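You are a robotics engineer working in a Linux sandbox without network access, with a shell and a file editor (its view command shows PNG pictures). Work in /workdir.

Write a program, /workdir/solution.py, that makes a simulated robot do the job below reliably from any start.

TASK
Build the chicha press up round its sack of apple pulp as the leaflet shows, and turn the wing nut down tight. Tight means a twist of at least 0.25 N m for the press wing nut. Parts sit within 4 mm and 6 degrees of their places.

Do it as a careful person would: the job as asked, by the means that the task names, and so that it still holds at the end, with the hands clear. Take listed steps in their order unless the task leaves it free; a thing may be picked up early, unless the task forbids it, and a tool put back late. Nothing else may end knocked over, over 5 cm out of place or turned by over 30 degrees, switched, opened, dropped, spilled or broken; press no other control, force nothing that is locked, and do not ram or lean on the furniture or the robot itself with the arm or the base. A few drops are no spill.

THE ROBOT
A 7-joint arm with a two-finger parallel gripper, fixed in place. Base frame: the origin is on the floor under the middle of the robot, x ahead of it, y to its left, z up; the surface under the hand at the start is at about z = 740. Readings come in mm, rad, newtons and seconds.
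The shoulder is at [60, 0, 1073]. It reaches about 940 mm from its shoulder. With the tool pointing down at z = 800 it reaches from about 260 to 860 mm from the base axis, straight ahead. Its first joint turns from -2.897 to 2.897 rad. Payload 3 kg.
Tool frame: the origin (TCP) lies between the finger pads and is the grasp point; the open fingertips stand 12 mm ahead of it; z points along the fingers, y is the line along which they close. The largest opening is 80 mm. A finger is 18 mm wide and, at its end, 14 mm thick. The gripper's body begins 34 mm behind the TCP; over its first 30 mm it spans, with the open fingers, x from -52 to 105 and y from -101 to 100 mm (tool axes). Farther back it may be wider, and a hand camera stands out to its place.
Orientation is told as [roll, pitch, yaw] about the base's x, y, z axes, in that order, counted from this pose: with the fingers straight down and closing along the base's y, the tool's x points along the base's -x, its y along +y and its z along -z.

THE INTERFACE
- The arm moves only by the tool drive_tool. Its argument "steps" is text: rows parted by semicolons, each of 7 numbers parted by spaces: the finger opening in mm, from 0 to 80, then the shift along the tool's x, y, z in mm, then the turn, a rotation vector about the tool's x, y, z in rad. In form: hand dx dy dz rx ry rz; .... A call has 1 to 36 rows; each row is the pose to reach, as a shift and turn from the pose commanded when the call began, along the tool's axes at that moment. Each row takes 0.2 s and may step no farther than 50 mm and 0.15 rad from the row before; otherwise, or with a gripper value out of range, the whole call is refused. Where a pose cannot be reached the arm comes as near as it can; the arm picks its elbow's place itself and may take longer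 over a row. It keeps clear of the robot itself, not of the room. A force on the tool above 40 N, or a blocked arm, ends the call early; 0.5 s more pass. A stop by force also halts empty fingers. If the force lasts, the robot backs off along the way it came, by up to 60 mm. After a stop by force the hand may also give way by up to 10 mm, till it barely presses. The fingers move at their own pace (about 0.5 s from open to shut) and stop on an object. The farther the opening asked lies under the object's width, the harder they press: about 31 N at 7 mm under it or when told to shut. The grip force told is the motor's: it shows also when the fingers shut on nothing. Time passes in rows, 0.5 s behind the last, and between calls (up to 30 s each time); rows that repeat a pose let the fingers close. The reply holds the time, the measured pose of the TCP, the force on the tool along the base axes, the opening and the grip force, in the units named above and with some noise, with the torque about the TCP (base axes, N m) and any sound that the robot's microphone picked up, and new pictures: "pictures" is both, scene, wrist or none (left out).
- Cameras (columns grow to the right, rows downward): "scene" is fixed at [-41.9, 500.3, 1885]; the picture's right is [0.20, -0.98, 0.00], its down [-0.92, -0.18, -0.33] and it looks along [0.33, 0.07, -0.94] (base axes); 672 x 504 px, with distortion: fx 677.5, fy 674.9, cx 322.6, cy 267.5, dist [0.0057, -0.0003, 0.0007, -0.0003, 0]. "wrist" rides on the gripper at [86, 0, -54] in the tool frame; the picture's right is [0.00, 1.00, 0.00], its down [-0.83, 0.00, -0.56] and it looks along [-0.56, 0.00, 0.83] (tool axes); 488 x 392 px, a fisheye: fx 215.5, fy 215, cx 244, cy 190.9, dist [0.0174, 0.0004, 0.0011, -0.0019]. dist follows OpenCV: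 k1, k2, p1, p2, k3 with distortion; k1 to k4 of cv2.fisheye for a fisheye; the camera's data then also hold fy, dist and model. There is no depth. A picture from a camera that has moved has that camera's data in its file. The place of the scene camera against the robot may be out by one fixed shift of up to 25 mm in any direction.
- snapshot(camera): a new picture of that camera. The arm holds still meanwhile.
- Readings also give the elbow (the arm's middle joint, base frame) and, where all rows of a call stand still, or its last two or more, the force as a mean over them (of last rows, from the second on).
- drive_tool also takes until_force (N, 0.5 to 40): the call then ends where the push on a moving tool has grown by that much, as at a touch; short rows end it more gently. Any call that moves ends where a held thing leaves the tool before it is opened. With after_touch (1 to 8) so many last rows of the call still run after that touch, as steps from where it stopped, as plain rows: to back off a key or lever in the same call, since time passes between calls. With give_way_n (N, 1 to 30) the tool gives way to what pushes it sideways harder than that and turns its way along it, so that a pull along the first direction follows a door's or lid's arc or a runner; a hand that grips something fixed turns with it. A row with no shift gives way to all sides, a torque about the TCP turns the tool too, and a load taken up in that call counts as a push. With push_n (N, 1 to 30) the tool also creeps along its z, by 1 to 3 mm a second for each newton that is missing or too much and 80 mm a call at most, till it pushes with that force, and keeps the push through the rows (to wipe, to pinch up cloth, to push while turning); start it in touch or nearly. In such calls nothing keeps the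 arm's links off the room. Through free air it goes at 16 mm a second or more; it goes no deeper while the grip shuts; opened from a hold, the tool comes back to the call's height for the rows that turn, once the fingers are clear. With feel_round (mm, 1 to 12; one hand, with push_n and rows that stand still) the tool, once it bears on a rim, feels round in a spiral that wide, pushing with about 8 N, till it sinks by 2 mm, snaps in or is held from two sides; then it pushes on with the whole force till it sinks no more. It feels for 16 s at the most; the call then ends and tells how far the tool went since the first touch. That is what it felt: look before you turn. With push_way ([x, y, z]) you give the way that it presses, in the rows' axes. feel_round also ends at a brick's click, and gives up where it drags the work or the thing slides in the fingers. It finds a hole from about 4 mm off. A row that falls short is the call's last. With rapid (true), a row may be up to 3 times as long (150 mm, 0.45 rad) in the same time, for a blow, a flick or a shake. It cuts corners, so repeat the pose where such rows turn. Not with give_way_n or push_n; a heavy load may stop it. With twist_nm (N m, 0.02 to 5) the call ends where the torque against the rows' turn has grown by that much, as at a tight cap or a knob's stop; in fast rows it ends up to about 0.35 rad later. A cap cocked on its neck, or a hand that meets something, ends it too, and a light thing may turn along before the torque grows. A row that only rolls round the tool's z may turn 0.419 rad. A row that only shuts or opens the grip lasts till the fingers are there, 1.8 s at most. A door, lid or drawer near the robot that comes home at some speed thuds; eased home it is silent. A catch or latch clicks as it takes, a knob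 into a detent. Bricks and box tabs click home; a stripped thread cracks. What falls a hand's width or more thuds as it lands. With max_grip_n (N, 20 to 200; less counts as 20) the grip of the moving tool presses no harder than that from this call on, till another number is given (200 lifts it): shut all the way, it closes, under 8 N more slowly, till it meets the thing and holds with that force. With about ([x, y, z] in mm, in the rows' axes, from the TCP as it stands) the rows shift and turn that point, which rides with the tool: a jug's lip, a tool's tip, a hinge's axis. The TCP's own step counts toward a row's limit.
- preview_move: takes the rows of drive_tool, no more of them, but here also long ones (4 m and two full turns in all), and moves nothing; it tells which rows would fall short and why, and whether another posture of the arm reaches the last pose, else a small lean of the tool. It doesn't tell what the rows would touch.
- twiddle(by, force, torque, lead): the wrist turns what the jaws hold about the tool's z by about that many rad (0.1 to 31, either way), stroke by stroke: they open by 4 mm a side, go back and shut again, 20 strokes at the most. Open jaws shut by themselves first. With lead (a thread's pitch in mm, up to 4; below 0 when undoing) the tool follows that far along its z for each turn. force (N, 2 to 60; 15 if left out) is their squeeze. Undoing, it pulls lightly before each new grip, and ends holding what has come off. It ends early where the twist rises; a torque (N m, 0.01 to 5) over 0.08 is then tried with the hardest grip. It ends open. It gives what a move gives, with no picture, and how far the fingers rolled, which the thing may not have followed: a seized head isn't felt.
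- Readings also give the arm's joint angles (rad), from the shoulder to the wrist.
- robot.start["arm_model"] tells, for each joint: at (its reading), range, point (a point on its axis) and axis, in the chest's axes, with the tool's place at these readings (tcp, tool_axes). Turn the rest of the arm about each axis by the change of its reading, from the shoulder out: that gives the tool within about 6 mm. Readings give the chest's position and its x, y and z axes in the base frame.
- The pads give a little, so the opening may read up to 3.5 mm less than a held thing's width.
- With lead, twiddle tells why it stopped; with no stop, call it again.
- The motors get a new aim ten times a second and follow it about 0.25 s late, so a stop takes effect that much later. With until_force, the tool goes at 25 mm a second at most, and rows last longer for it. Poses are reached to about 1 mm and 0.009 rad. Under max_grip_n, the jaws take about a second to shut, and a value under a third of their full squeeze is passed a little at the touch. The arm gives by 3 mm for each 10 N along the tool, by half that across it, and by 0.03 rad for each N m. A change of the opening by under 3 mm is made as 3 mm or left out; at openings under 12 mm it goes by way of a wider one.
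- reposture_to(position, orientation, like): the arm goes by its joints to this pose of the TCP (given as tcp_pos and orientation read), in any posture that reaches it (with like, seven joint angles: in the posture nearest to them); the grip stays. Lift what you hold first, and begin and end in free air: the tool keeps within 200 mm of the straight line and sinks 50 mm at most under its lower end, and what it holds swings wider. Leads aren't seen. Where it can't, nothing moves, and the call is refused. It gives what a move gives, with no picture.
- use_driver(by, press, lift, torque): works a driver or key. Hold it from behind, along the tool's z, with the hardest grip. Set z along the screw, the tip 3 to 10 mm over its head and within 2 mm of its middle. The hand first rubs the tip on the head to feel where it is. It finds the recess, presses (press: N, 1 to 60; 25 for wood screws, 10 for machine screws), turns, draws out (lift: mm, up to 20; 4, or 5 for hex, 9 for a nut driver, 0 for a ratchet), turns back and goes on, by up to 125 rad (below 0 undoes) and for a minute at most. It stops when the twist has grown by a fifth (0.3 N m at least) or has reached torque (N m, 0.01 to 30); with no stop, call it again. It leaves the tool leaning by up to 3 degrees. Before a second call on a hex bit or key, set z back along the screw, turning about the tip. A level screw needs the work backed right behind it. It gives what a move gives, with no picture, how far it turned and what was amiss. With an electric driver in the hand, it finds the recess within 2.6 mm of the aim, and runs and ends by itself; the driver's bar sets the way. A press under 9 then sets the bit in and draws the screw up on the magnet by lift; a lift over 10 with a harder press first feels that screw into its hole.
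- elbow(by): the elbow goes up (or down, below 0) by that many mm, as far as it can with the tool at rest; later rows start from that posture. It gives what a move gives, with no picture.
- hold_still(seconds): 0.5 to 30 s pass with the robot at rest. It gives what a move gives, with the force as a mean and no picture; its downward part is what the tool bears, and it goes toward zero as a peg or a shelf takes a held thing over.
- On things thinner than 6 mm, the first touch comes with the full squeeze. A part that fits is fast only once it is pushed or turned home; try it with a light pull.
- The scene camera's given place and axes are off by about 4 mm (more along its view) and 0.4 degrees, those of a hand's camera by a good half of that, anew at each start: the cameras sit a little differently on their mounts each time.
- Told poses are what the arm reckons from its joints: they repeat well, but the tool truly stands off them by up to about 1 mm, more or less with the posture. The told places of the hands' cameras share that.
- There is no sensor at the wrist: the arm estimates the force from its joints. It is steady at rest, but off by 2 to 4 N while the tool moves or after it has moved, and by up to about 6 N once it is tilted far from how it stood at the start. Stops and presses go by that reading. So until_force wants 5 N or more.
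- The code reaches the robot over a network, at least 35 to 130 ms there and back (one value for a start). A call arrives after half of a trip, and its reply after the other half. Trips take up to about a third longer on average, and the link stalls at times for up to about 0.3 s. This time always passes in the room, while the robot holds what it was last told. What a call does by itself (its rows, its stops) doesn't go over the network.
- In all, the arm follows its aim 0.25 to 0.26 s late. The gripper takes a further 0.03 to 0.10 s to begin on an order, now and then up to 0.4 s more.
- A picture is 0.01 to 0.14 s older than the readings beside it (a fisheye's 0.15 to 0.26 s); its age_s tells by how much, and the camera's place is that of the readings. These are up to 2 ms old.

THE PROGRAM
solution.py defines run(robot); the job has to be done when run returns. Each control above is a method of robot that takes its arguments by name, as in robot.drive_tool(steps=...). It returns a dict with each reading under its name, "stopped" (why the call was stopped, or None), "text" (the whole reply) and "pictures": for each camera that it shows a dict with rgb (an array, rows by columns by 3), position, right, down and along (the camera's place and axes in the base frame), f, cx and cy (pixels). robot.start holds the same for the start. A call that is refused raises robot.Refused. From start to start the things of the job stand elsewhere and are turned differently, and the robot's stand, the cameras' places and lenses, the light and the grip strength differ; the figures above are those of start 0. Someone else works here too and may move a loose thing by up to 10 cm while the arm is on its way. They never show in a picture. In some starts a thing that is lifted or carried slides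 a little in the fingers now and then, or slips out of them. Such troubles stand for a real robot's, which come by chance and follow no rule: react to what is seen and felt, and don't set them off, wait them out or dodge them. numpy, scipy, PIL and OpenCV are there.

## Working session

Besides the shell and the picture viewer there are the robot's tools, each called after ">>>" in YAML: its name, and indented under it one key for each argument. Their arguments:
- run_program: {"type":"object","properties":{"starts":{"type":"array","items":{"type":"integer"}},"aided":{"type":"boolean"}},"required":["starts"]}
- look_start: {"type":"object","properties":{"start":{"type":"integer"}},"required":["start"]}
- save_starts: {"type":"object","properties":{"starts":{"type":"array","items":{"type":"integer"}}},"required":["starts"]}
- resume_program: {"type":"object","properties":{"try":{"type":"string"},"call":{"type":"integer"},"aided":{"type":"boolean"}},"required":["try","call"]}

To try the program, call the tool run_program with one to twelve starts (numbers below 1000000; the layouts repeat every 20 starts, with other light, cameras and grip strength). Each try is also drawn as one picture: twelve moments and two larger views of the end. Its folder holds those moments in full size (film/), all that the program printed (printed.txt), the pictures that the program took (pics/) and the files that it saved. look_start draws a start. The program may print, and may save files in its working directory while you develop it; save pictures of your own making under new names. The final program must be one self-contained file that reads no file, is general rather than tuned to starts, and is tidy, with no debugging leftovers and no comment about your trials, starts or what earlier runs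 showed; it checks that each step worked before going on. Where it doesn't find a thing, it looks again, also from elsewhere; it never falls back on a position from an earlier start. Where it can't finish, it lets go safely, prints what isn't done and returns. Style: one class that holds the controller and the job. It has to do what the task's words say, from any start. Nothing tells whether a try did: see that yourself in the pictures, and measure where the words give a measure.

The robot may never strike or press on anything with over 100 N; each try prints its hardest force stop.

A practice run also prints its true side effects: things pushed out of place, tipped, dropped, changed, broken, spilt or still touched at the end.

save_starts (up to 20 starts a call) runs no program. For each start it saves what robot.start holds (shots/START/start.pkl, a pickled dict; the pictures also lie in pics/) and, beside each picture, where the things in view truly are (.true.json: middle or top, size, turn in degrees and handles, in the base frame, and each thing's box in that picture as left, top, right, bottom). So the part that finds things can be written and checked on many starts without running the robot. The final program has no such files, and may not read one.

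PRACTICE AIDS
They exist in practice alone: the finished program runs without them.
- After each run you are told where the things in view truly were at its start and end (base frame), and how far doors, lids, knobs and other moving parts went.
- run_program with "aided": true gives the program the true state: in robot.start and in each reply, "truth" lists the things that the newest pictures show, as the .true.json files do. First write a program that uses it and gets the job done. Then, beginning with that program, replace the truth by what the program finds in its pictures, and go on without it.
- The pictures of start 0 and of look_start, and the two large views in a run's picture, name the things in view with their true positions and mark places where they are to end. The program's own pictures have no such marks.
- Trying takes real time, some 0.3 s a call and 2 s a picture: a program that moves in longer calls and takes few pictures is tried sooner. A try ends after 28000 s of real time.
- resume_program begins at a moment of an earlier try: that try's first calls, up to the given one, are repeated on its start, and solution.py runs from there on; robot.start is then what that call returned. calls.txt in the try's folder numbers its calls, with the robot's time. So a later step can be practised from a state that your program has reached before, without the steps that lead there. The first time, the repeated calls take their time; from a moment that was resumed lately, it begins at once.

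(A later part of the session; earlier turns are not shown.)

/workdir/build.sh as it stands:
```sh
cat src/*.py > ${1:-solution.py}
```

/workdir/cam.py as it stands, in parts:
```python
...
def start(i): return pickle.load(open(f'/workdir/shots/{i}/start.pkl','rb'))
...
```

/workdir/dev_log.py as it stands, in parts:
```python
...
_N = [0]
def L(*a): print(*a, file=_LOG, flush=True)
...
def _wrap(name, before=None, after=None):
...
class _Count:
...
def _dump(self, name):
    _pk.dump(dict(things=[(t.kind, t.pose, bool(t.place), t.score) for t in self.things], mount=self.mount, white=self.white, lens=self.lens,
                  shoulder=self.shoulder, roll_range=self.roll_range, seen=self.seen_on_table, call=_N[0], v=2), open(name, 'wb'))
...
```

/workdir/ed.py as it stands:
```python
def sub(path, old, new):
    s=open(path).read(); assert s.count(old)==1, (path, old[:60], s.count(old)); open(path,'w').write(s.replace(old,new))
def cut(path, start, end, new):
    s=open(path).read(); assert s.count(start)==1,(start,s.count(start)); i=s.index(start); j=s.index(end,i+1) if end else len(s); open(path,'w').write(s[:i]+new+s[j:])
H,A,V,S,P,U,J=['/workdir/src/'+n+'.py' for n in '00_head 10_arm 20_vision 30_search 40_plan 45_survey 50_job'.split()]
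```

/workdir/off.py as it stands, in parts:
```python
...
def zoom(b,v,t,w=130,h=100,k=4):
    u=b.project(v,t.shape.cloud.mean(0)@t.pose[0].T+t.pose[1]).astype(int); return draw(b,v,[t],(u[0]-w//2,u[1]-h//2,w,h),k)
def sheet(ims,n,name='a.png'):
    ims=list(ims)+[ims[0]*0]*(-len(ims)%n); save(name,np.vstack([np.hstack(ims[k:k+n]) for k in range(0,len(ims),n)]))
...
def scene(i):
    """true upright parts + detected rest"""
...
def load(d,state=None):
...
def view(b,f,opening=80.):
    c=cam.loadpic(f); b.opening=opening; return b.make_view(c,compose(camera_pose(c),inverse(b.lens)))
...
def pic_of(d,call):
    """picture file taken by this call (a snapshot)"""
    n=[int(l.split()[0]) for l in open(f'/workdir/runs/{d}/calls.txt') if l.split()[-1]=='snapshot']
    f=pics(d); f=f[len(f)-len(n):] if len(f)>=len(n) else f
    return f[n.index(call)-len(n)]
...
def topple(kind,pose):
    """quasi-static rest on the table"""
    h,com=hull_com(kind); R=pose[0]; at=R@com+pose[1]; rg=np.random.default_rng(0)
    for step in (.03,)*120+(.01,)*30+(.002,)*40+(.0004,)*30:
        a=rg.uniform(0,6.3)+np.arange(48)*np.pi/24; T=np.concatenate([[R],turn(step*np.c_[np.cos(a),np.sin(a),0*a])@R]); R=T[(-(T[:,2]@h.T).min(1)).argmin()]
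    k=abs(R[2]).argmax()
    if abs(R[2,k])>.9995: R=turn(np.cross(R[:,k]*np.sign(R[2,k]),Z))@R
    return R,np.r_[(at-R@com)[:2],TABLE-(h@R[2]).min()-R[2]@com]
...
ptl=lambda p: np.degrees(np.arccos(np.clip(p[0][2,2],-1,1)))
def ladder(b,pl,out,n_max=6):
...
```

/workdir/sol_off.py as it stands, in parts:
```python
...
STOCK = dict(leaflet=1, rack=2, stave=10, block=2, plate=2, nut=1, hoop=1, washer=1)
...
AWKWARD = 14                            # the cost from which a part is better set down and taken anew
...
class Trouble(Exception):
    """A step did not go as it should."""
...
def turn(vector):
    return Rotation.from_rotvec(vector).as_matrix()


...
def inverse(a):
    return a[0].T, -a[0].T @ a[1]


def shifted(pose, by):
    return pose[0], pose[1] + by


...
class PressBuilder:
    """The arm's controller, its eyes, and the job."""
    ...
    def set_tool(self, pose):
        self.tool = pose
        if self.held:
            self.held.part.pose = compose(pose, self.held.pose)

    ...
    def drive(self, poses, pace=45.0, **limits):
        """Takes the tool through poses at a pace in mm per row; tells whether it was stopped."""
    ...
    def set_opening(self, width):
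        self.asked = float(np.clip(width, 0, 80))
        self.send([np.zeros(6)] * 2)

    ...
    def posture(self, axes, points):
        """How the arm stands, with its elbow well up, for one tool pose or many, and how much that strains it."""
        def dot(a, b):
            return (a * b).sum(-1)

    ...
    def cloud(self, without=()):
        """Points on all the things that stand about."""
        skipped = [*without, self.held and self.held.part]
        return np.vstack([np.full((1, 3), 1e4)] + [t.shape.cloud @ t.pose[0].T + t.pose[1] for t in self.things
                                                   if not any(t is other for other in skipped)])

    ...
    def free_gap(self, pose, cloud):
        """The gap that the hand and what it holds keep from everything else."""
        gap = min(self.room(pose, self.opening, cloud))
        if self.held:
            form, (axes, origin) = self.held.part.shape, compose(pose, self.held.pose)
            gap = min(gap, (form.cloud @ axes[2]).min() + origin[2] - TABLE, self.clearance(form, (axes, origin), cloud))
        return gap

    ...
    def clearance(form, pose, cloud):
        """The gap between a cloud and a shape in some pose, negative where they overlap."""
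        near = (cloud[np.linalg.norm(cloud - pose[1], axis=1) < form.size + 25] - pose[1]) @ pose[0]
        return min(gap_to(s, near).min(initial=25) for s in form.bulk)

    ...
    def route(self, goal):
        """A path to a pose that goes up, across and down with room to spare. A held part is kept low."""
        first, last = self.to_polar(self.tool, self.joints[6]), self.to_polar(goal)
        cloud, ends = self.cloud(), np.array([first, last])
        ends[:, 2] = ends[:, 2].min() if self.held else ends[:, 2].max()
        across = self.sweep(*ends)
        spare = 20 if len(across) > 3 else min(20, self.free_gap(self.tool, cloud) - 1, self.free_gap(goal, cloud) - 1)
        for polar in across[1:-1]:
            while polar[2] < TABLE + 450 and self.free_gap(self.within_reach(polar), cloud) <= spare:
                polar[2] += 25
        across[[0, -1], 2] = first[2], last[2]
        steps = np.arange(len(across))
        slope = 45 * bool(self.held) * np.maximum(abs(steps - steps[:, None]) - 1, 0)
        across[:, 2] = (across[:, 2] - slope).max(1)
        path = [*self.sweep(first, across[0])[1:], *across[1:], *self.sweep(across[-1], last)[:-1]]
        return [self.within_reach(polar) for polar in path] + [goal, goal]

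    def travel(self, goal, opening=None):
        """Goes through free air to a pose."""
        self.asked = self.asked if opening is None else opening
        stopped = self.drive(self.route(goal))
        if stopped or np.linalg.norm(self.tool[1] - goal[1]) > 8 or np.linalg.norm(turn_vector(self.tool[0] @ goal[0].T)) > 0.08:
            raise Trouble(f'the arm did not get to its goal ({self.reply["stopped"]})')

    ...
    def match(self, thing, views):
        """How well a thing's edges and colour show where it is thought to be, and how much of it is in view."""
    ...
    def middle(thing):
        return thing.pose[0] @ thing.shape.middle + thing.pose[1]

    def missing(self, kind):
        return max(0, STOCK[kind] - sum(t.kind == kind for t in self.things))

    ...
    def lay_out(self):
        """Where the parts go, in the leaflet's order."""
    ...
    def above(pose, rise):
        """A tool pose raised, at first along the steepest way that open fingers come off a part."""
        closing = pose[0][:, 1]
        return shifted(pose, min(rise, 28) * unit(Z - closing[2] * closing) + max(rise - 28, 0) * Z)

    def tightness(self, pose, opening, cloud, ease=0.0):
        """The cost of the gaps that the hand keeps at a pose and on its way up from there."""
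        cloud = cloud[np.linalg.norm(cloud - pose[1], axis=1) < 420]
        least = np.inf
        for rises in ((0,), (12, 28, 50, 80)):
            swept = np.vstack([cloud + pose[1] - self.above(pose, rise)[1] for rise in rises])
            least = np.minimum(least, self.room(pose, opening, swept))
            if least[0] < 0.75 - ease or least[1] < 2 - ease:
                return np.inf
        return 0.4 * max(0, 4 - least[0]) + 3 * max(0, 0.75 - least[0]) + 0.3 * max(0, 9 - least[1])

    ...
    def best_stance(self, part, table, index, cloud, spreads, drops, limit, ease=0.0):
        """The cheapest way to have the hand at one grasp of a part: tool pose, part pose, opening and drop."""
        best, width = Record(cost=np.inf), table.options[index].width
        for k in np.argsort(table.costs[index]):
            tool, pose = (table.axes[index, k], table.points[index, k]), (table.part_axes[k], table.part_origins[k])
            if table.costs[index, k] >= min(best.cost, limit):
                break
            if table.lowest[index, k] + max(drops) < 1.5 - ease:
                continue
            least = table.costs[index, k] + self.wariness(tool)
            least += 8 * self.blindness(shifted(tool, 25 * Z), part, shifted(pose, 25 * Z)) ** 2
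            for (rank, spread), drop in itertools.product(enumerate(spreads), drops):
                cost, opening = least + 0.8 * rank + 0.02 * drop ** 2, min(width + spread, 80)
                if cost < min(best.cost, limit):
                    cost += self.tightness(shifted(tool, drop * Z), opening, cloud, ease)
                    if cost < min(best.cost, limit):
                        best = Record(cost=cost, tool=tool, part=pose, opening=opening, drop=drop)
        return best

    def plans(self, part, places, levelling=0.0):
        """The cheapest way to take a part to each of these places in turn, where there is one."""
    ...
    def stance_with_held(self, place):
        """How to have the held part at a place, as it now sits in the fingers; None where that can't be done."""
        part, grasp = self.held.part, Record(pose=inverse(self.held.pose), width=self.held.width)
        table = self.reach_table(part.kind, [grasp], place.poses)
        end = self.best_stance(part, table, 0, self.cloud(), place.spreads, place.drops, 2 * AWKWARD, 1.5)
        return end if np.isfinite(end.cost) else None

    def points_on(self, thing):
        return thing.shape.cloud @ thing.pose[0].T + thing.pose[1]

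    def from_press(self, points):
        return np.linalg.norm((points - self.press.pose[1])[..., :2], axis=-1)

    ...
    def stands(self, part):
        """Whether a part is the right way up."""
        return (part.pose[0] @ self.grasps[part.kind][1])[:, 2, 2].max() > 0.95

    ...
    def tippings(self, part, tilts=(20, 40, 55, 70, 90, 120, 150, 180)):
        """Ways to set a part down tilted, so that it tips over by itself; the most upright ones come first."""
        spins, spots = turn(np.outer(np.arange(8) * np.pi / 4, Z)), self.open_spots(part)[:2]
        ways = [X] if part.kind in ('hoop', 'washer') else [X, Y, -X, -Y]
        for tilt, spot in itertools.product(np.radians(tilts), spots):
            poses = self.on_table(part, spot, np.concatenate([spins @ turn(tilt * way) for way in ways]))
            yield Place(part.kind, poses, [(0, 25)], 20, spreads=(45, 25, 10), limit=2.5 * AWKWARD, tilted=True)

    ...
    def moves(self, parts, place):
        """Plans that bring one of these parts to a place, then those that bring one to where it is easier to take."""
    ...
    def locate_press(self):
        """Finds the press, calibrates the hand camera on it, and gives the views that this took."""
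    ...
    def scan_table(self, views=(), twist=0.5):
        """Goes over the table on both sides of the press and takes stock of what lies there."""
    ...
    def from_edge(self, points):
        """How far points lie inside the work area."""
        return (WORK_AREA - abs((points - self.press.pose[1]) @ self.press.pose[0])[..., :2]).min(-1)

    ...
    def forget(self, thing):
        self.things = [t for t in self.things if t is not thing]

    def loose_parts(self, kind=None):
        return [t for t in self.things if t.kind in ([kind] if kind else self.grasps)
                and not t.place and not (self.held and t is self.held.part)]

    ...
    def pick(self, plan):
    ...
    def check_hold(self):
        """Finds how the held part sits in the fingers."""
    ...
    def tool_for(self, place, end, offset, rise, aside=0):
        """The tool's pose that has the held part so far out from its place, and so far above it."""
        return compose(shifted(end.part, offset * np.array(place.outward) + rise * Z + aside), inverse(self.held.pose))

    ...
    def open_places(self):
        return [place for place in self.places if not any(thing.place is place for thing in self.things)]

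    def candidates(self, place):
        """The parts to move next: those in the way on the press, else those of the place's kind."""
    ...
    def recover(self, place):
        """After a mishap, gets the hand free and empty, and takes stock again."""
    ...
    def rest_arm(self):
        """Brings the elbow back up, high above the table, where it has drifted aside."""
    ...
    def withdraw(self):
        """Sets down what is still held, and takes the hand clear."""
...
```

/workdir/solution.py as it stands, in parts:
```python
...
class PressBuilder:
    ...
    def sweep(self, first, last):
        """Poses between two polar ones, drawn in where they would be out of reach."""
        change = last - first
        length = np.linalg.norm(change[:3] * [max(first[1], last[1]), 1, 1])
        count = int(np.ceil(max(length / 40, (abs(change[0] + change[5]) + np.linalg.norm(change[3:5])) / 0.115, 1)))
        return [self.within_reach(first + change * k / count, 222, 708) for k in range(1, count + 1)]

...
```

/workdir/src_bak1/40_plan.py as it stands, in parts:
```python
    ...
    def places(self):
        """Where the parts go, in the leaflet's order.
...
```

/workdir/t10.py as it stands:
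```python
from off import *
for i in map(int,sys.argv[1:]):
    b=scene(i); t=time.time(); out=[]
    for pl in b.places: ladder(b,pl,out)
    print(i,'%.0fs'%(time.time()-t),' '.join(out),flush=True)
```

```bash
cd /workdir && export OMP_NUM_THREADS=1 OPENBLAS_NUM_THREADS=1 && python3 - <<'E'
from ed import *
sub(P,"return 0.4 * max(0, 4 - least[0]) + 3 * max(0, 0.75 - least[0]) + 0.3 * max(0, 9 - least[1])",
 "fingers, hand = least\n        return 0.4 * max(0, 4 - fingers) + 3 * max(0, 0.75 - fingers) + 0.3 * (max(0, 9 - hand) + max(0, 5.5 - hand))")
E
cat > t25.py <<'E'
from off import *
import copy
rg=np.random.default_rng(int(sys.argv[1])); kinds=sys.argv[3:]
for it in range(int(sys.argv[2])):
    kind=kinds[it%len(kinds)]; i=rg.integers(20); b=scene(i)
    k=rg.choice([n for n,p in enumerate(b.places) if p.kind==kind])
    for pl in b.places[:k]:
        c=b.loose_parts(pl.kind)
        if c: c[0].pose=pl.poses[0]; c[0].place=pl
    pl=b.places[k]; c=b.loose_parts(kind)
    if not c: continue
    x=c[0]
    for o in c[1:]: b.forget(o)
    while True:
        R=Rotation.random(random_state=rg).as_matrix(); off=np.r_[rg.uniform(-200,230),rg.normal()*200,0]
        x.pose=topple(kind,(R,b.press.pose[1]+b.press.pose[0]@off)); 
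        if b.clearance(x.shape,x.pose,b.cloud([x]))>1 and b.from_press(b.points_on(x)).min()>100 and b.from_edge(b.middle(x))>10 and (b.points_on(x)-b.press.pose[1]).dot(b.press.pose[0][:,0]).min()>-200: break
    m=b.middle(x); head='%s lay%d #%d up%s at%s r%.0f'%(kind,i,k,x.pose[0][2].round(1),off[:2].round(),np.hypot(*(m-b.shoulder)[:2])); out=[]
    ok=ladder(b,pl,out); print('  ' if ok else '!!',head,'|',' '.join(out),flush=True)
E
bash build.sh sol_off.py; export NOBUILD=1; (timeout 550 python3 t25.py 1 45 plate hoop nut > o1.txt 2>&1 &) ; timeout 550 python3 t25.py 2 48 stave block washer plate > o2.txt 2>&1; sleep 5; cat o1.txt o2.txt
```

```text
   plate lay9 #12 up[-0. -0.  1.] at[ -18. -107.] r686 | plate PARK(5 w18 t4,4 z1 9s) p4(t4 w18 d0)
   hoop lay5 #10 up[-0.  0.  1.] at[ 214. -378.] r543 | 1
   nut lay8 #16 up[ 0.1 -1.  -0. ] at[-150. -222.] r797 | nut TIP(17 w13 t28,27 70->90 1s) nut TIP(19 w13 t30,19 39->0 0s) n0(t0 w36 d0)
   plate lay9 #12 up[-0.   0.7 -0.7] at[161. -20.] r437 | plate TIPL(18 w12 t34,39 55->0 0s) p4(t4 w18 d0)
   hoop lay13 #10 up[ 0.  0. -1.] at[-69. 574.] r810 | hoop TIP(24 w5 t48,63 70->0 0s) h6(t40 w18 d1)
   nut lay10 #16 up[0. 0. 1.] at[-145. -323.] r812 | nut PARK(16 w36 t30,29 z1 0s) n0(t0 w36 d0)
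   plate lay2 #12 up[-0. -0.  1.] at[ 214. -194.] r568 | 0
   hoop lay10 #10 up[ 0. -0. -1.] at[  89. -404.] r749 | hoop TIP(22 w5 t47,63 70->0 0s) h6(t40 w18 d1)
   nut lay15 #16 up[-0.  0.  1.] at[-160. -225.] r788 | nut PARK(14 w13 t0,0 z1 0s) n0(t0 w36 d0)
   plate lay0 #11 up[ 0. -1. -0.] at[180.  89.] r343 | plate TIP(22 w12 t45,62 39->0 0s) p4(t4 w18 d0)
   hoop lay13 #10 up[-0.  0. -1.] at[-115.  320.] r689 | hoop TIP(23 w5 t48,63 70->0 0s) h6(t40 w18 d1)
   nut lay0 #16 up[ 0.  0. -1.] at[-108.  -99.] r706 | nut TIP(28 w36 t30,65 89->90 2s) nut PARK(24 w13 t55,35 z1 0s) n0(t0 w36 d0)
!! plate lay18 #11 up[-0.  1. -0.] at[-110. -456.] r987 | plate STUCK
   hoop lay9 #10 up[-0.5  0.9  0. ] at[ 189. -177.] r544 | hoop TIP(17 w19 t0,50 39->0 5s) h6(t40 w18 d1)
   nut lay14 #16 up[ 0.1  1.  -0. ] at[ 134. -164.] r456 | nut TIP(15 w13 t8,20 70->90 1s) nut TIP(19 w13 t30,19 39->0 0s) n0(t0 w36 d0)
   plate lay14 #12 up[ 0. -1. -0.] at[ 98. 118.] r547 | plate TIP(22 w12 t45,62 39->0 1s) p4(t4 w18 d0)
   hoop lay19 #10 up[-0.8  0.5  0. ] at[-144.  279.] r642 | hoop TIP(17 w19 t0,50 39->0 14s) h6(t40 w18 d1)
   nut lay17 #16 up[0.1 1.  0. ] at[155. 121.] r389 | nut TIPL(21 w13 t13,30 89->89 3s) nut TIP(19 w13 t29,19 39->0 0s) n0(t0 w36 d0)
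   plate lay16 #12 up[-0. -0.  1.] at[139.   4.] r328 | p13(t20 w18 d0)
   hoop lay19 #10 up[-0.6  0.8 -0. ] at[ 34. 363.] r521 | hoop TIP(17 w19 t2,50 39->0 16s) h6(t40 w18 d1)
   nut lay4 #16 up[-0.  0.  1.] at[201. -84.] r479 | 0
   plate lay18 #12 up[0. 1. 0.] at[146. 129.] r380 | plate TIP(17 w12 t19,39 55->0 0s) p4(t4 w18 d0)
   hoop lay12 #10 up[0. 0. 1.] at[175. -36.] r366 | 1
   nut lay4 #16 up[0. 0. 1.] at[-98. 237.] r575 | 0
   plate lay13 #12 up[-0.  1. -0.] at[200. 152.] r345 | plate TIP(15 w12 t0,35 55->0 0s) p4(t4 w18 d0)
   hoop lay18 #10 up[-0.7  0.7 -0. ] at[ 213. -152.] r532 | hoop TIP(17 w19 t2,50 39->0 18s) h6(t40 w18 d1)
   nut lay7 #16 up[0. 0. 1.] at[-109.  -54.] r632 | nut PARK(17 w36 t30,29 z1 4s) n0(t0 w36 d0)
   plate lay7 #12 up[0. 0. 1.] at[ 161. -357.] r684 | 0
   hoop lay10 #10 up[ 0. -0.  1.] at[171. 106.] r297 | 1
   nut lay19 #16 up[ 0.1  1.  -0. ] at[-95. 230.] r604 | nut TIP(18 w13 t30,19 39->0 0s) n0(t0 w36 d0)
   plate lay6 #11 up[-0.   0.7 -0.7] at[199. 251.] r322 | plate TIPL(16 w12 t28,35 55->0 0s) p4(t4 w18 d0)
   hoop lay15 #10 up[-0. -0. -1.] at[223.  69.] r328 | hoop TIP(22 w5 t48,63 70->0 1s) h6(t40 w18 d1)
   nut lay6 #16 up[ 0.1 -1.  -0. ] at[226. -28.] r418 | nut TIP(16 w13 t31,19 39->0 0s) n0(t0 w36 d0)
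   plate lay3 #12 up[ 0. -1. -0.] at[-50. 238.] r471 | plate TIP(22 w12 t45,62 39->0 1s) p4(t4 w18 d0)
   hoop lay0 #10 up[-0.  0.  1.] at[ -91. -421.] r860 | 1
   nut lay2 #16 up[-0.  0.  1.] at[-104.  175.] r681 | 0
   plate lay9 #12 up[-0. -0.  1.] at[ 230. -256.] r610 | 0
   hoop lay12 #10 up[ 0. -0.  1.] at[215.  -6.] r339 | 1
   nut lay7 #16 up[-0.1  1.  -0. ] at[156. 130.] r290 | nut TIP(18 w13 t30,19 39->0 0s) n0(t0 w36 d0)
   plate lay1 #12 up[ 0. -0.  1.] at[-121.  145.] r649 | 0
   hoop lay7 #10 up[-0.3  1.  -0. ] at[190. 206.] r238 | hoop TIP(17 w19 t9,50 39->0 13s) h6(t40 w18 d1)
   nut lay14 #16 up[ 0.1 -1.   0. ] at[-149. -489.] r826 | nut TIP(16 w13 t31,19 39->0 0s) n0(t0 w36 d0)
   plate lay3 #11 up[ 0.   0.7 -0.7] at[-31. 232.] r467 | plate TIPL(16 w12 t28,35 55->0 0s) p4(t4 w18 d0)
   hoop lay18 #10 up[ 0. -0. -1.] at[210. -62.] r471 | hoop TIP(22 w5 t47,63 70->0 1s) h6(t39 w18 d1)
   nut lay1 #16 up[-0. -0.  1.] at[ 37. 130.] r497 | nut PARK(18 w36 t30,29 z1 3s) n0(t0 w36 d0)
   stave lay16 #2 up[ 1.  0. -0.] at[113. -65.] r420 | stave SHOVE([-25. -43.] tilt 45 35s) s7(t59 w11 d0)
   block lay17 #13 up[ 1. -0. -0.] at[-63. 157.] r586 | block PARK(5 w45 t45,45 z0 1s) b5(t45 w22 d0)
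   washer lay4 #15 up[ 0.  0. -1.] at[180. 216.] r306 | 0
   plate lay9 #11 up[-0. -0.  1.] at[171. -84.] r495 | 0
   stave lay16 #4 up[-0. -1. -0.] at[ 215. -177.] r471 | stave PARK(12 w32 t29,59 z1 11s) s5(t7 w32 d13)
   block lay17 #13 up[ 1.  0. -0.] at[137. -21.] r452 | block SHOVE([ -0. -90.] tilt 22 30s) block PARK(6 w45 t29,60 z0 1s) b5(t45 w22 d0)
   washer lay13 #15 up[ 1.  -0.1  0. ] at[ 222. -167.] r283 | w9(t55 w56 d0)
   plate lay5 #11 up[-0.  0.  1.] at[131. 374.] r514 | 0
   stave lay16 #1 up[-0. -1. -0.] at[141. -32.] r377 | stave PARK(0 w32 t0,0 z0 0s) stave PARK(10 w32 t30,59 z1 8s) s6(t15 w32 d13)
   block lay15 #14 up[ 0. -0.  1.] at[-117.  110.] r577 | 0
   washer lay11 #15 up[-0. -0.  1.] at[206. 344.] r372 | 0
   plate lay5 #11 up[ 0. -1.  0.] at[  4. 186.] r545 | plate TIP(15 w12 t0,35 55->0 1s) p5(t10 w18 d0)
   stave lay12 #9 up[-0. -1.  0.] at[ 89. 259.] r490 | stave PARK(15 w32 t29,59 z1 11s) s5(t8 w32 d13)
   block lay15 #14 up[ 0.  0. -1.] at[-46. 225.] r475 | 0
   washer lay5 #15 up[0. 0. 1.] at[-95. 116.] r635 | 0
   plate lay18 #11 up[ 0.  1. -0.] at[117. 170.] r383 | plate TIP(15 w12 t0,35 55->0 0s) p4(t4 w18 d0)
   stave lay12 #3 up[ 1. -0.  0.] at[-107.  -74.] r657 | stave PARK(3 w11 t14,14 z0 2s) s10(t59 w11 d8)
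!! block lay8 #13 up[-1. -0. -0.] at[ -52. -537.] r905 | block STUCK
   washer lay0 #15 up[ 0.  0. -1.] at[195. -82.] r422 | 0
   plate lay1 #11 up[ 0. -1. -0.] at[166.  28.] r407 | plate TIP(15 w12 t0,35 55->0 0s) p5(t10 w18 d0)
   stave lay6 #5 up[-1. -0.  0.] at[174. -17.] r449 | s9(t45 w11 d0)
   block lay13 #14 up[-1.  0.  0.] at[-121.   92.] r603 | block PARK(6 w45 t29,60 z0 1s) b6(t45 w22 d0)
   washer lay15 #15 up[-1.  -0.2  0. ] at[185. 236.] r249 | w8(t54 w56 d0)
   plate lay4 #11 up[-0.  0.  1.] at[201. 171.] r319 | 0
   stave lay2 #9 up[-1. -0.  0.] at[218. 125.] r361 | stave PARK(9 w11 t29,59 z1 12s) s5(t7 w32 d13)
   block lay2 #13 up[-0.  0.  1.] at[-167.   35.] r757 | 0
   washer lay16 #15 up[-0. -0.  1.] at[-109.  158.] r491 | 0
   plate lay2 #12 up[0. 0. 1.] at[172. -80.] r492 | 0
!! stave lay8 #2 up[-0.  1.  0.] at[-131. -306.] r826 | stave SHOVE([-27. 107.] tilt 22 10s) stave SHOVE([ 1. 60.] tilt 22 14s) stave STUCK
   block lay9 #13 up[ 1. -0. -0.] at[-105. -111.] r734 | block TIP(5 w45 t14,24 70->89 6s) block PARK(5 w45 t44,45 z0 0s) b6(t45 w22 d0)
   washer lay17 #15 up[-0.  0.  1.] at[166.  63.] r387 | 0
   plate lay0 #11 up[-0. -0.  1.] at[123. 240.] r409 | 0
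!! stave lay2 #7 up[-0. -1.  0.] at[-153.  -73.] r777 | block PARK(1 w22 t0,0 z1 6s) stave STUCK
   block lay7 #13 up[ 1. -0. -0.] at[-152. -167.] r719 | block TIP(1 w45 t0,20 70->89 14s) block PARK(5 w45 t44,45 z0 1s) b5(t45 w22 d0)
   washer lay19 #15 up[-0.  0. -1.] at[131. 524.] r534 | 0
   plate lay12 #12 up[ 0. -0.  1.] at[221.  42.] r343 | 0
   stave lay0 #0 up[0. 1. 0.] at[103. 375.] r484 | s10(t59 w32 d0)
   block lay11 #13 up[ 0. -1. -0.] at[  64. -372.] r725 | 0
   washer lay2 #15 up[-0.2  1.  -0. ] at[ 30. 320.] r544 | w8(t54 w56 d0)
   plate lay11 #12 up[-0. -1. -0.] at[-22. 270.] r589 | plate TIP(22 w12 t45,62 39->0 1s) p4(t4 w18 d0)
   stave lay8 #2 up[-0.  1.  0.] at[206. 109.] r380 | stave PARK(8 w32 t45,45 z1 8s) s6(t8 w32 d13)
   block lay9 #13 up[ 0.  0. -1.] at[-125.  213.] r656 | 0
   washer lay13 #15 up[-0. -0.  1.] at[228. 184.] r323 | 0
   plate lay10 #11 up[-0. -0.  1.] at[ 207. -120.] r474 | 0
   stave lay6 #7 up[-0. -1.  0.] at[178.  20.] r424 | stave SHOVE([   0. -110.] tilt 0 7s) stave PARK(9 w32 t44,45 z1 8s) s5(t8 w32 d13)
   block lay7 #14 up[-0.  0.  1.] at[150.  15.] r371 | 0
   washer lay1 #15 up[-0.  0.  1.] at[ 199. -258.] r576 | 0
   plate lay19 #11 up[ 0.  -0.7 -0.7] at[-150.  599.] r782 | plate SHOVE([ 95. -55.] tilt 22 4s) plate TIPL(22 w12 t50,62 39->0 0s) p4(t4 w18 d0)
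```

```bash
cd /workdir && export OMP_NUM_THREADS=1 OPENBLAS_NUM_THREADS=1 NOBUILD=1; (timeout 570 python3 t10.py 0 1 2 3 4 5 6 7 8 9 > o1.txt 2>&1 &) ; timeout 570 python3 t10.py 10 11 12 13 14 15 16 17 18 19 > o2.txt 2>&1; sleep 10; cat o1.txt o2.txt
```

```text
0 104s 0 13 13 13 13 13 13 13 f s11(t59 w32 d13) 1 0 plate PARK(1 w14 t0,0 z1 5s) p4(t4 w18 d0) 0 0 0 0
1 80s 0 13 13 13 13 13 13 s10(t30 w32 d11) 13 13 1 0 0 0 0 0 0
2 87s 0 13 13 13 13 13 s8(t29 w32 d11) s9(t45 w11 d0) 13 13 1 0 0 0 block PARK(3 w22 t0,0 z1 4s) b1(t0 w22 d0) 0 0
3 98s 0 13 13 13 13 13 13 13 13 13 1 0 p9(t0 w18 d0) 0 0 0 nut PARK(15 w36 t19,20 z1 0s) n0(t0 w36 d0)
4 97s 0 13 13 13 13 13 13 13 13 13 1 0 0 0 0 0 0
10 95s 0 13 13 13 13 13 13 13 13 stave PARK(3 w11 t0,0 z0 2s) s13(t59 w11 d9) 1 p9(t19 w18 d0) 0 0 0 0 0
11 85s 0 13 13 s9(t30 w11 d7) 13 13 13 13 f f 1 0 plate PARK(1 w14 t0,0 z1 5s) p4(t4 w18 d0) 0 0 0 0
12 167s 0 13 13 13 13 13 13 13 13 13 1 p8(t20 w18 d0) 0 0 block SHOVE([-110.    0.] tilt 22 62s) b1(t0 w22 d0) 0 0
13 128s 0 13 13 13 11 13 13 13 stave PARK(13 w32 t31,59 z1 13s) s5(t8 w32 d13) stave PARK(5 w32 t0,0 z0 1s) stave PARK(10 w32 t29,59 z1 10s) s5(t8 w32 d13) 1 0 plate PARK(4 w18 t10,10 z1 3s) p4(t4 w18 d0) 0 0 0 0
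Still running in the background as job /tmp/bash_jobs.1000/4a229577bb53 (pid 6136).
```

```bash
cd /workdir && cat o1.txt o2.txt | cut -c1-300; export OMP_NUM_THREADS=1 OPENBLAS_NUM_THREADS=1 NOBUILD=1; cat > t26.py <<'E'
from off import *
import cProfile,pstats
b=scene(4); out=[]
pr=cProfile.Profile(); pr.enable()
for pl in b.places[:5]: ladder(b,pl,out)
pr.disable(); print(out); pstats.Stats(pr).sort_stats('cumtime').print_stats(18)
E
python3 t26.py | cut -c1-150
```

```text
0 104s 0 13 13 13 13 13 13 13 f s11(t59 w32 d13) 1 0 plate PARK(1 w14 t0,0 z1 5s) p4(t4 w18 d0) 0 0 0 0
1 80s 0 13 13 13 13 13 13 s10(t30 w32 d11) 13 13 1 0 0 0 0 0 0
2 87s 0 13 13 13 13 13 s8(t29 w32 d11) s9(t45 w11 d0) 13 13 1 0 0 0 block PARK(3 w22 t0,0 z1 4s) b1(t0 w22 d0) 0 0
3 98s 0 13 13 13 13 13 13 13 13 13 1 0 p9(t0 w18 d0) 0 0 0 nut PARK(15 w36 t19,20 z1 0s) n0(t0 w36 d0)
4 97s 0 13 13 13 13 13 13 13 13 13 1 0 0 0 0 0 0
10 95s 0 13 13 13 13 13 13 13 13 stave PARK(3 w11 t0,0 z0 2s) s13(t59 w11 d9) 1 p9(t19 w18 d0) 0 0 0 0 0
11 85s 0 13 13 s9(t30 w11 d7) 13 13 13 13 f f 1 0 plate PARK(1 w14 t0,0 z1 5s) p4(t4 w18 d0) 0 0 0 0
12 167s 0 13 13 13 13 13 13 13 13 13 1 p8(t20 w18 d0) 0 0 block SHOVE([-110.    0.] tilt 22 62s) b1(t0 w22 d0) 0 0
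13 128s 0 13 13 13 11 13 13 13 stave PARK(13 w32 t31,59 z1 13s) s5(t8 w32 d13) stave PARK(5 w32 t0,0 z0 1s) stave PARK(10 w32 t29,59 z1 10s) s5(t8 w32 d13) 1 0 plate PARK(4 w18 t10,10 z1 3s) p4(t4 w18 d0) 0 0 0 0
['0', '13', '13', '13', '13']
         13182369 function calls in 57.284 seconds

   Ordered by: cumulative time
   List reduced from 163 to 18 due to restriction <18>

   ncalls  tottime  percall  cumtime  percall filename:lineno(function)
        5    0.001    0.000   57.284   11.457 /workdir/off.py:100(ladder)
        5    0.000    0.000   57.221   11.444 {built-in method builtins.next}
       10    0.000    0.000   57.221    5.722 /workdir/sol_off.py:1186(moves)
       10    0.020    0.002   57.221    5.722 /workdir/sol_off.py:1077(plans)
     1684    0.623    0.000   56.925    0.034 /workdir/sol_off.py:1058(best_stance)
     8190    8.670    0.001   53.167    0.006 /workdir/sol_off.py:1036(tightness)
     9234   11.369    0.001   38.489    0.004 /workdir/sol_off.py:453(room)
  1034645   14.250    0.000   14.250    0.000 {method 'reduce' of 'numpy.ufunc' objects}
     9254    2.220    0.000   12.024    0.001 /workdir/sol_off.py:393(posture)
   129382    3.050    0.000    6.744    0.000 /workdir/sol_off.py:111(gap_to)
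    18468    0.047    0.000    6.428    0.000 {method 'all' of 'numpy.ndarray' objects}
     2499    0.084    0.000    3.047    0.001 /workdir/sol_off.py:1048(blindness)
     2499    0.031    0.000    2.848    0.001 /workdir/sol_off.py:601(hidden)
     2499    0.720    0.000    2.738    0.001 /workdir/sol_off.py:588(depths)
```

```bash
cd /workdir && export OMP_NUM_THREADS=1 OPENBLAS_NUM_THREADS=1 && python3 - <<'E'
from ed import *
sub(P,"""            for (rank, spread), drop in itertools.product(enumerate(spreads), drops):
                cost, opening = least + 0.8 * rank + 0.02 * drop ** 2, min(width + spread, 80)
                if cost < min(best.cost, limit):
                    cost += self.tightness(shifted(tool, drop * Z), opening, cloud, ease)
                    if cost < min(best.cost, limit):
                        best = Record(cost=cost, tool=tool, part=pose, opening=opening, drop=drop)
""","""            for rank, opening in enumerate(np.minimum(np.add(width, spreads), 80)):
                for drop in drops[::-1]:
                    cost = least + 0.8 * rank + 0.02 * drop ** 2
                    if cost < min(best.cost, limit):
                        cost += self.tightness(shifted(tool, drop * Z), opening, cloud, ease)
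                    if cost < min(best.cost, limit):
                        best = Record(cost=cost, tool=tool, part=pose, opening=opening, drop=drop)
                    if cost == np.inf:
                        break
""")
sub(P,"        cloud = cloud[np.linalg.norm(cloud - pose[1], axis=1) < 420]\n","        cloud = cloud[((cloud - pose[1]) ** 2 @ (1, 1, 1) < 420 ** 2) & (cloud[:, 2] > pose[1][2] - 100)]\n")
E
cat > dev_drop.py <<'E'

_rng = np.random.default_rng()
_TRUTH = {}
_wrap('look', None, lambda s, st, r: (_TRUTH.__setitem__(_N[0], (s.robot.truth, s.opening)), _pk.dump(_TRUTH, open('truth.pkl', 'wb'))))
_NAMES = dict(stave='stave', block='block', plate='plate', hoop='hoop', washer='washer', nut='nut')
def _strangers(b, kind):
    out = []
    for call in sorted(_TRUTH)[-4:]:
        T = _TRUTH[call][0]; T = T.get('things', []) if isinstance(T, dict) else T
        for t in T:
            c = np.array(t['centre'], float)
            if t['name'].endswith(kind) and not any(np.linalg.norm(b.middle(x) - c) < 12 for x in b.things if x.kind == kind) and not any(np.linalg.norm(o[0] - c) < 5 for o in out):
                out.append((c, 'press frame', (c - b.press.pose[1]) @ b.press.pose[0], t['yaw'], t['tilt']))
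    return out
_wrap('inspect', None, lambda s, st, r, *a, **k: [L('   UNKNOWN', k, x) for k in _NAMES for x in _strangers(s, k)])
_insert = PressBuilder.insert
ARM = dict(n=0)
def _slip(b, place, end):
    if place not in b.places or ARM['n'] <= 0: return _insert(b, place, end)
    ARM['n'] -= 1
    path = b.route(b.tool_for(place, end, *place.way[0]))
    n = _rng.integers(1, len(path)) if _rng.random() < ARM.get('open', .55) else len(path) - _rng.integers(1, 6)
    n = max(n, 1); b.drive(path[:n])
    cloud = b.cloud(); a = _rng.uniform(0, 6.3); tilt = _rng.uniform(0, 0.45) * np.r_[np.cos(a), np.sin(a), 0]
    for f in (1, .5, .2, 0):
        pose = turn(f * tilt) @ b.tool[0], b.tool[1]
        if b.free_gap(pose, cloud) > 8 and np.isfinite(b.posture(*pose).strain): break
    b.drive([pose])
    m = b.middle(b.held.part)
    L('DROP', place.kind, 'at', (m - b.press.pose[1]) @ b.press.pose[0], 'row %d/%d tilt %.2f' % (n, len(path), f * np.linalg.norm(tilt)), 'call', _N[0])
    b.asked = min(b.held.width + 5, 80); b.drive([(b.tool[0], path[min(n, len(path) - 1)][1])]); b.set_opening(0)
    b.forget(b.held.part); _dump(b, 'drop_%04d.pkl' % _N[0])
    raise Trouble('dev drop')
PressBuilder.insert = _slip
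def _ticket():
    k = 0
    while True:
        try: _os.mkdir('/tmp/ticket%d' % k); return k
        except FileExistsError: k += 1
def _work(b, place, tries, until):
    """the job's loop for one place; until() ends it"""
    upset = False; place.tries = 0
    while place.tries < tries and (upset or not until()) and b.reply['time'] < ARM['end']:
        place.limit = AWKWARD + (0 if place.kind == 'nut' else 2 * place.tries); place.tries += 1
        try:
            (b.recover if upset else b.attempt)(place); upset = False
        except (Trouble, b.robot.Refused) as e:
            L('  trouble:', e); upset = True
    L('RESULT', place.kind, 'OK' if until() else 'FAILED', 'tries', place.tries, 'call', _N[0], 't', b.reply['time'])
    return until()
E
cat > dev_d1.py <<'E'

def run(robot):
    try:
        k = _ticket(); ARM['end'] = 1350
        b = PressBuilder(_Count(robot)); b.scan_table(b.locate_press()); b.places = b.lay_out()
        if k % 2 == 0:
            L('SCENARIO staves')
            lost = 0
            for place in b.places[:10]:
                if b.reply['time'] > ARM['end'] or not b.loose_parts('stave'): break
                ARM['n'] = 1
                _work(b, place, 8, lambda: place not in b.open_places())
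                if b.missing('stave'): L('LOST', b.missing('stave')); STOCK['stave'] -= b.missing('stave')
        else:
            L('SCENARIO flips')
            order = ['plate', 'hoop', 'nut', 'plate', 'washer', 'block', 'nut', 'plate', 'hoop'] if k == 1 else ['nut', 'plate', 'hoop', 'plate', 'block', 'hoop', 'washer', 'nut', 'plate']
            for kind in order:
                if b.reply['time'] > ARM['end']: break
                place = next(p for p in b.places if p.kind == kind); parts = b.loose_parts(kind)
                for x in parts[1:]: x.kind = 'rack'; STOCK[kind] -= 1
                plan = next((p for x in parts[:1] for p in b.plans(x, b.tippings(x, (120, 90, 70)))), None)
                if plan is None: L('no flip plan', kind); continue
                try:
                    b.rest_arm(); b.pick(plan); end = b.stance_with_held(plan.place) or plan.end
                    b.travel(b.tool_for(plan.place, end, 0, _rng.uniform(25, 70)))
                    L('DROP', kind, 'flip at', b.middle(plan.part), 'call', _N[0])
                    b.set_opening(min(80, b.held.width + 30)); b.set_opening(0); b.forget(plan.part); _dump(b, 'drop_%04d.pkl' % _N[0]); b.recover(place)
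                except Trouble as e:
                    L('  trouble:', e)
                    with contextlib.suppress(Trouble): b.recover(place)
                _work(b, place, 7, lambda: any(b.stands(x) and any(b.plans(x, [place])) for x in b.loose_parts(kind)))
                if b.missing(kind): L('LOST', kind); STOCK[kind] -= b.missing(kind)
        b.withdraw(); L('END', _N[0], b.reply['time'], 'cpu %.0f' % _time.process_time())
    except Exception:
        L(_tb.format_exc())
E
cat > t27.py <<'E'
from off import *
def trial(d,st,kind,calls):
    b=load(d,st); pl=b.open_places()[0]; p=next(b.moves(b.candidates(pl),pl)); x=p.part; ims=[]
    b.held=Record(part=x,pose=inverse(p.grasp.pose),width=p.grasp.width)
    for c in calls:
        v=view(b,pic_of(d,c),p.grasp.width-1.); b.set_tool(v.tool); b.look=lambda: v; t=time.time(); b.check_hold()
        print(c,'tilt %.0f'%ptl(x.pose),b.middle(x),'%.2f'%b.match(x,[v]).edges,'%.1fs'%(time.time()-t)); ims.append(zoom(b,v,x,150,120,3))
    return ims
ims=trial('022_start54','0374','washer',(382,384,389))+trial('022_start49','0331','plate',(341,344))+trial('022_start53','0078','stave',(91,))
sheet(ims,3)
b=load('022_start56','0309'); pl=b.open_places()[0]; t=time.time(); p=next(b.moves(b.candidates(pl),pl)); print(time.time()-t)
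b.held=Record(part=p.part,pose=inverse(p.grasp.pose),width=18); b.opening=18; b.set_tool(b.above(p.start.tool,50)); b.joints=b.posture(*b.tool).joints
t=time.time(); r=b.route(b.tool_for(pl,p.end,*pl.way[0])); print(time.time()-t); c=b.cloud()
for q in r: print((q[1]-b.press.pose[1])@b.press.pose[0],'%.0f'%b.free_gap(q,c))
E
unset NOBUILD; python3 t27.py
```

```text
382 tilt 58 [436.73 235.85 822.76] 0.55 0.1s
384 tilt 40 [535.91 357.39 974.98] 0.86 0.1s
389 tilt 25 [530.92 361.61 976.29] 0.72 0.1s
341 tilt 26 [ 294.2  -376.04  835.91] 0.70 0.1s
344 tilt 10 [ -19.39 -490.06  770.  ] 0.79 0.1s
91 tilt 1 [509.52  33.48 974.41] 0.85 0.1s
1.276932954788208
0.8240470886230469
[ 58.7  367.86  85.88] 25
[ 54.37 361.47  85.88] 25
[ 50.16 354.94  85.88] 25
[ 46.09 348.26  85.88] 25
[ 42.16 341.45  85.88] 25
[ 38.37 334.5   85.88] 25
[ 34.72 327.42  85.88] 25
[ 31.23 320.2   85.88] 25
[ 27.9  312.86  85.88] 25
[ 24.72 305.4   85.88] 25
[ 21.71 297.82  85.88] 25
[ 18.86 290.12  85.88] 25
[ 16.19 282.31  85.88] 25
[ 13.69 274.39  85.88] 25
[ 11.37 266.36  85.88] 25
[  9.22 258.24  85.88] 25
[  7.27 250.01  85.88] 25
[  5.5  241.7   85.88] 25
[  3.92 233.3   85.88] 25
[  2.53 224.81  85.88] 25
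[  1.35 216.25  85.88] 25
[  0.36 207.61  85.88] 25
[ -0.42 198.9   85.88] 25
[ -1.   190.12  85.88] 25
[ -1.38 181.28  85.88] 25
[ -1.54 172.39  85.88] 25
[ -1.49 163.45 115.88] 25
[ -1.22 154.47 160.88] 25
[ -0.74 145.44 160.88] 25
[ -0.04 136.38 190.88] 25
[  0.88 127.29 235.88] 25
[  2.03 118.17 235.88] 25
[  3.4  109.04 235.88] 25
[  4.99  99.89 235.88] 25
[  6.81  90.74 235.88] 25
[  8.85  81.58 240.88] 25
[ 11.13  72.42 285.88] 25
[ 13.63  63.28 285.88] 25
[ 16.36  54.15 285.88] 23
[ 19.33  45.04 285.88] 21
[ 22.52  35.96 285.88] 21
[ 25.95  26.9  285.88] 20
[ 29.61  17.89 285.88] 20
[ 33.5    8.92 285.88] 20
[ 37.62  -0.   285.88] 21
[ 37.62  -0.   285.88] 21
[ 37.62  -0.   253.88] 4
[ 37.62  -0.   221.88] 5
[ 37.62  -0.   221.88] 5
```

View /workdir/v/a.png

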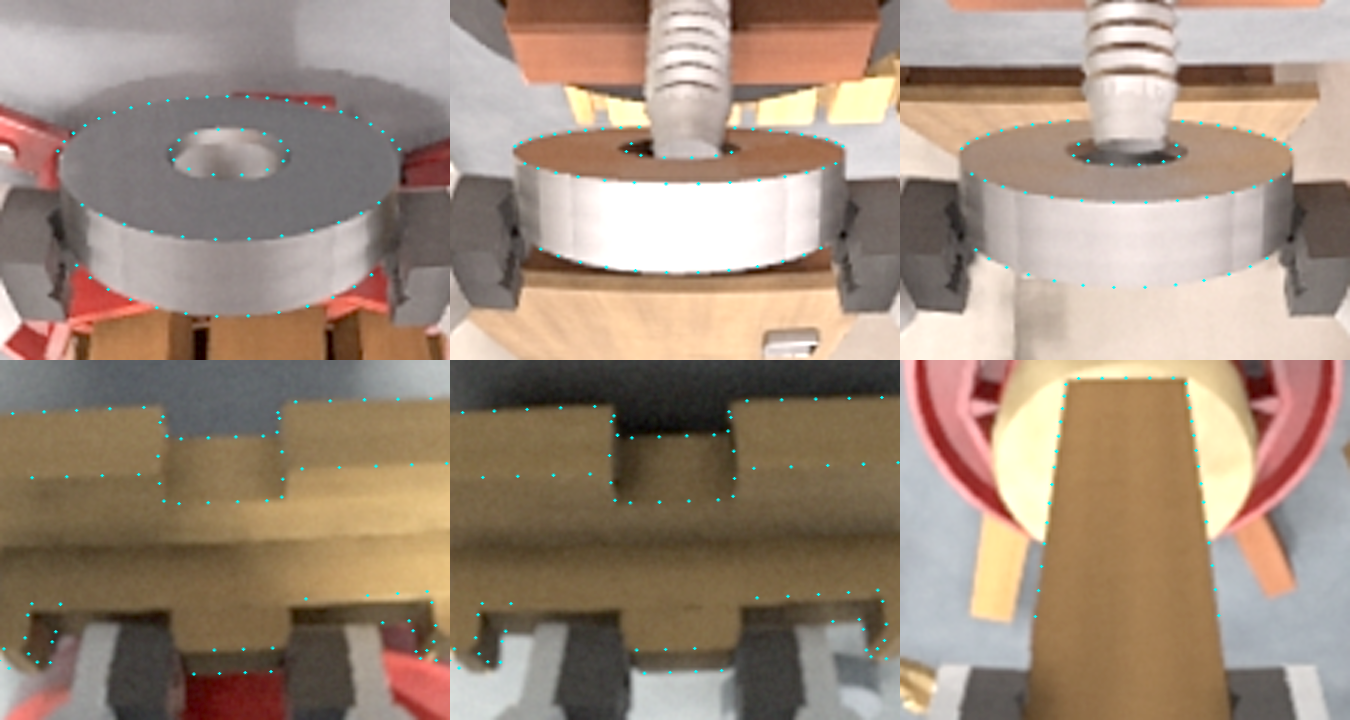

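```bash
cd /workdir && export OMP_NUM_THREADS=1 OPENBLAS_NUM_THREADS=1 && python3 - <<'E'
from ed import *
sub(A,"""        across = self.sweep(*ends)
""","""        across = self.sweep(*ends)
        if self.held:
            early = 1 - len(self.sweep(*(ends * [1, 1, 1, 1, 1, 0]))) / len(across)
            turned = np.r_[ends[0, :5], ends[0, 5] + max(early, 0) * (ends[1, 5] - ends[0, 5])]
            across = np.vstack([self.sweep(ends[0], turned)[:-1], self.sweep(turned, ends[1])])
""")
sub(A,'''A held part is kept low."""''','''A held part is turned first and kept low."""''')
E
python3 t27.py | tail -52 | awk 'NR%3==0'; rm -rf /tmp/ticket*; bash build.sh; cat dev_log.py dev_drop.py dev_d1.py >> solution.py; python3 -c "import solution"; rm -f log.txt
```

```text
[ 58.7  367.86  85.88] 25
[ 58.7  367.86  85.88] 25
[ 58.7  367.86  85.88] 25
[ 58.7  367.86  85.88] 25
[ 58.7  367.86  85.88] 25
[ 58.7  367.86  85.88] 25
[ 58.7  367.86  85.88] 25
[ 58.7  367.86  85.88] 25
[ 58.7  367.86  85.88] 25
[ 39.75 337.07  85.88] 25
[ 17.29 285.61  85.88] 25
[  3.17 228.84  85.88] 25
[ -1.54 168.16 190.88] 25
[  4.04 105.19 240.88] 25
[ 20.48  41.69 310.88] 25
[ 37.62  -0.   310.88] 25
[ 37.62  -0.   221.88] 5
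```

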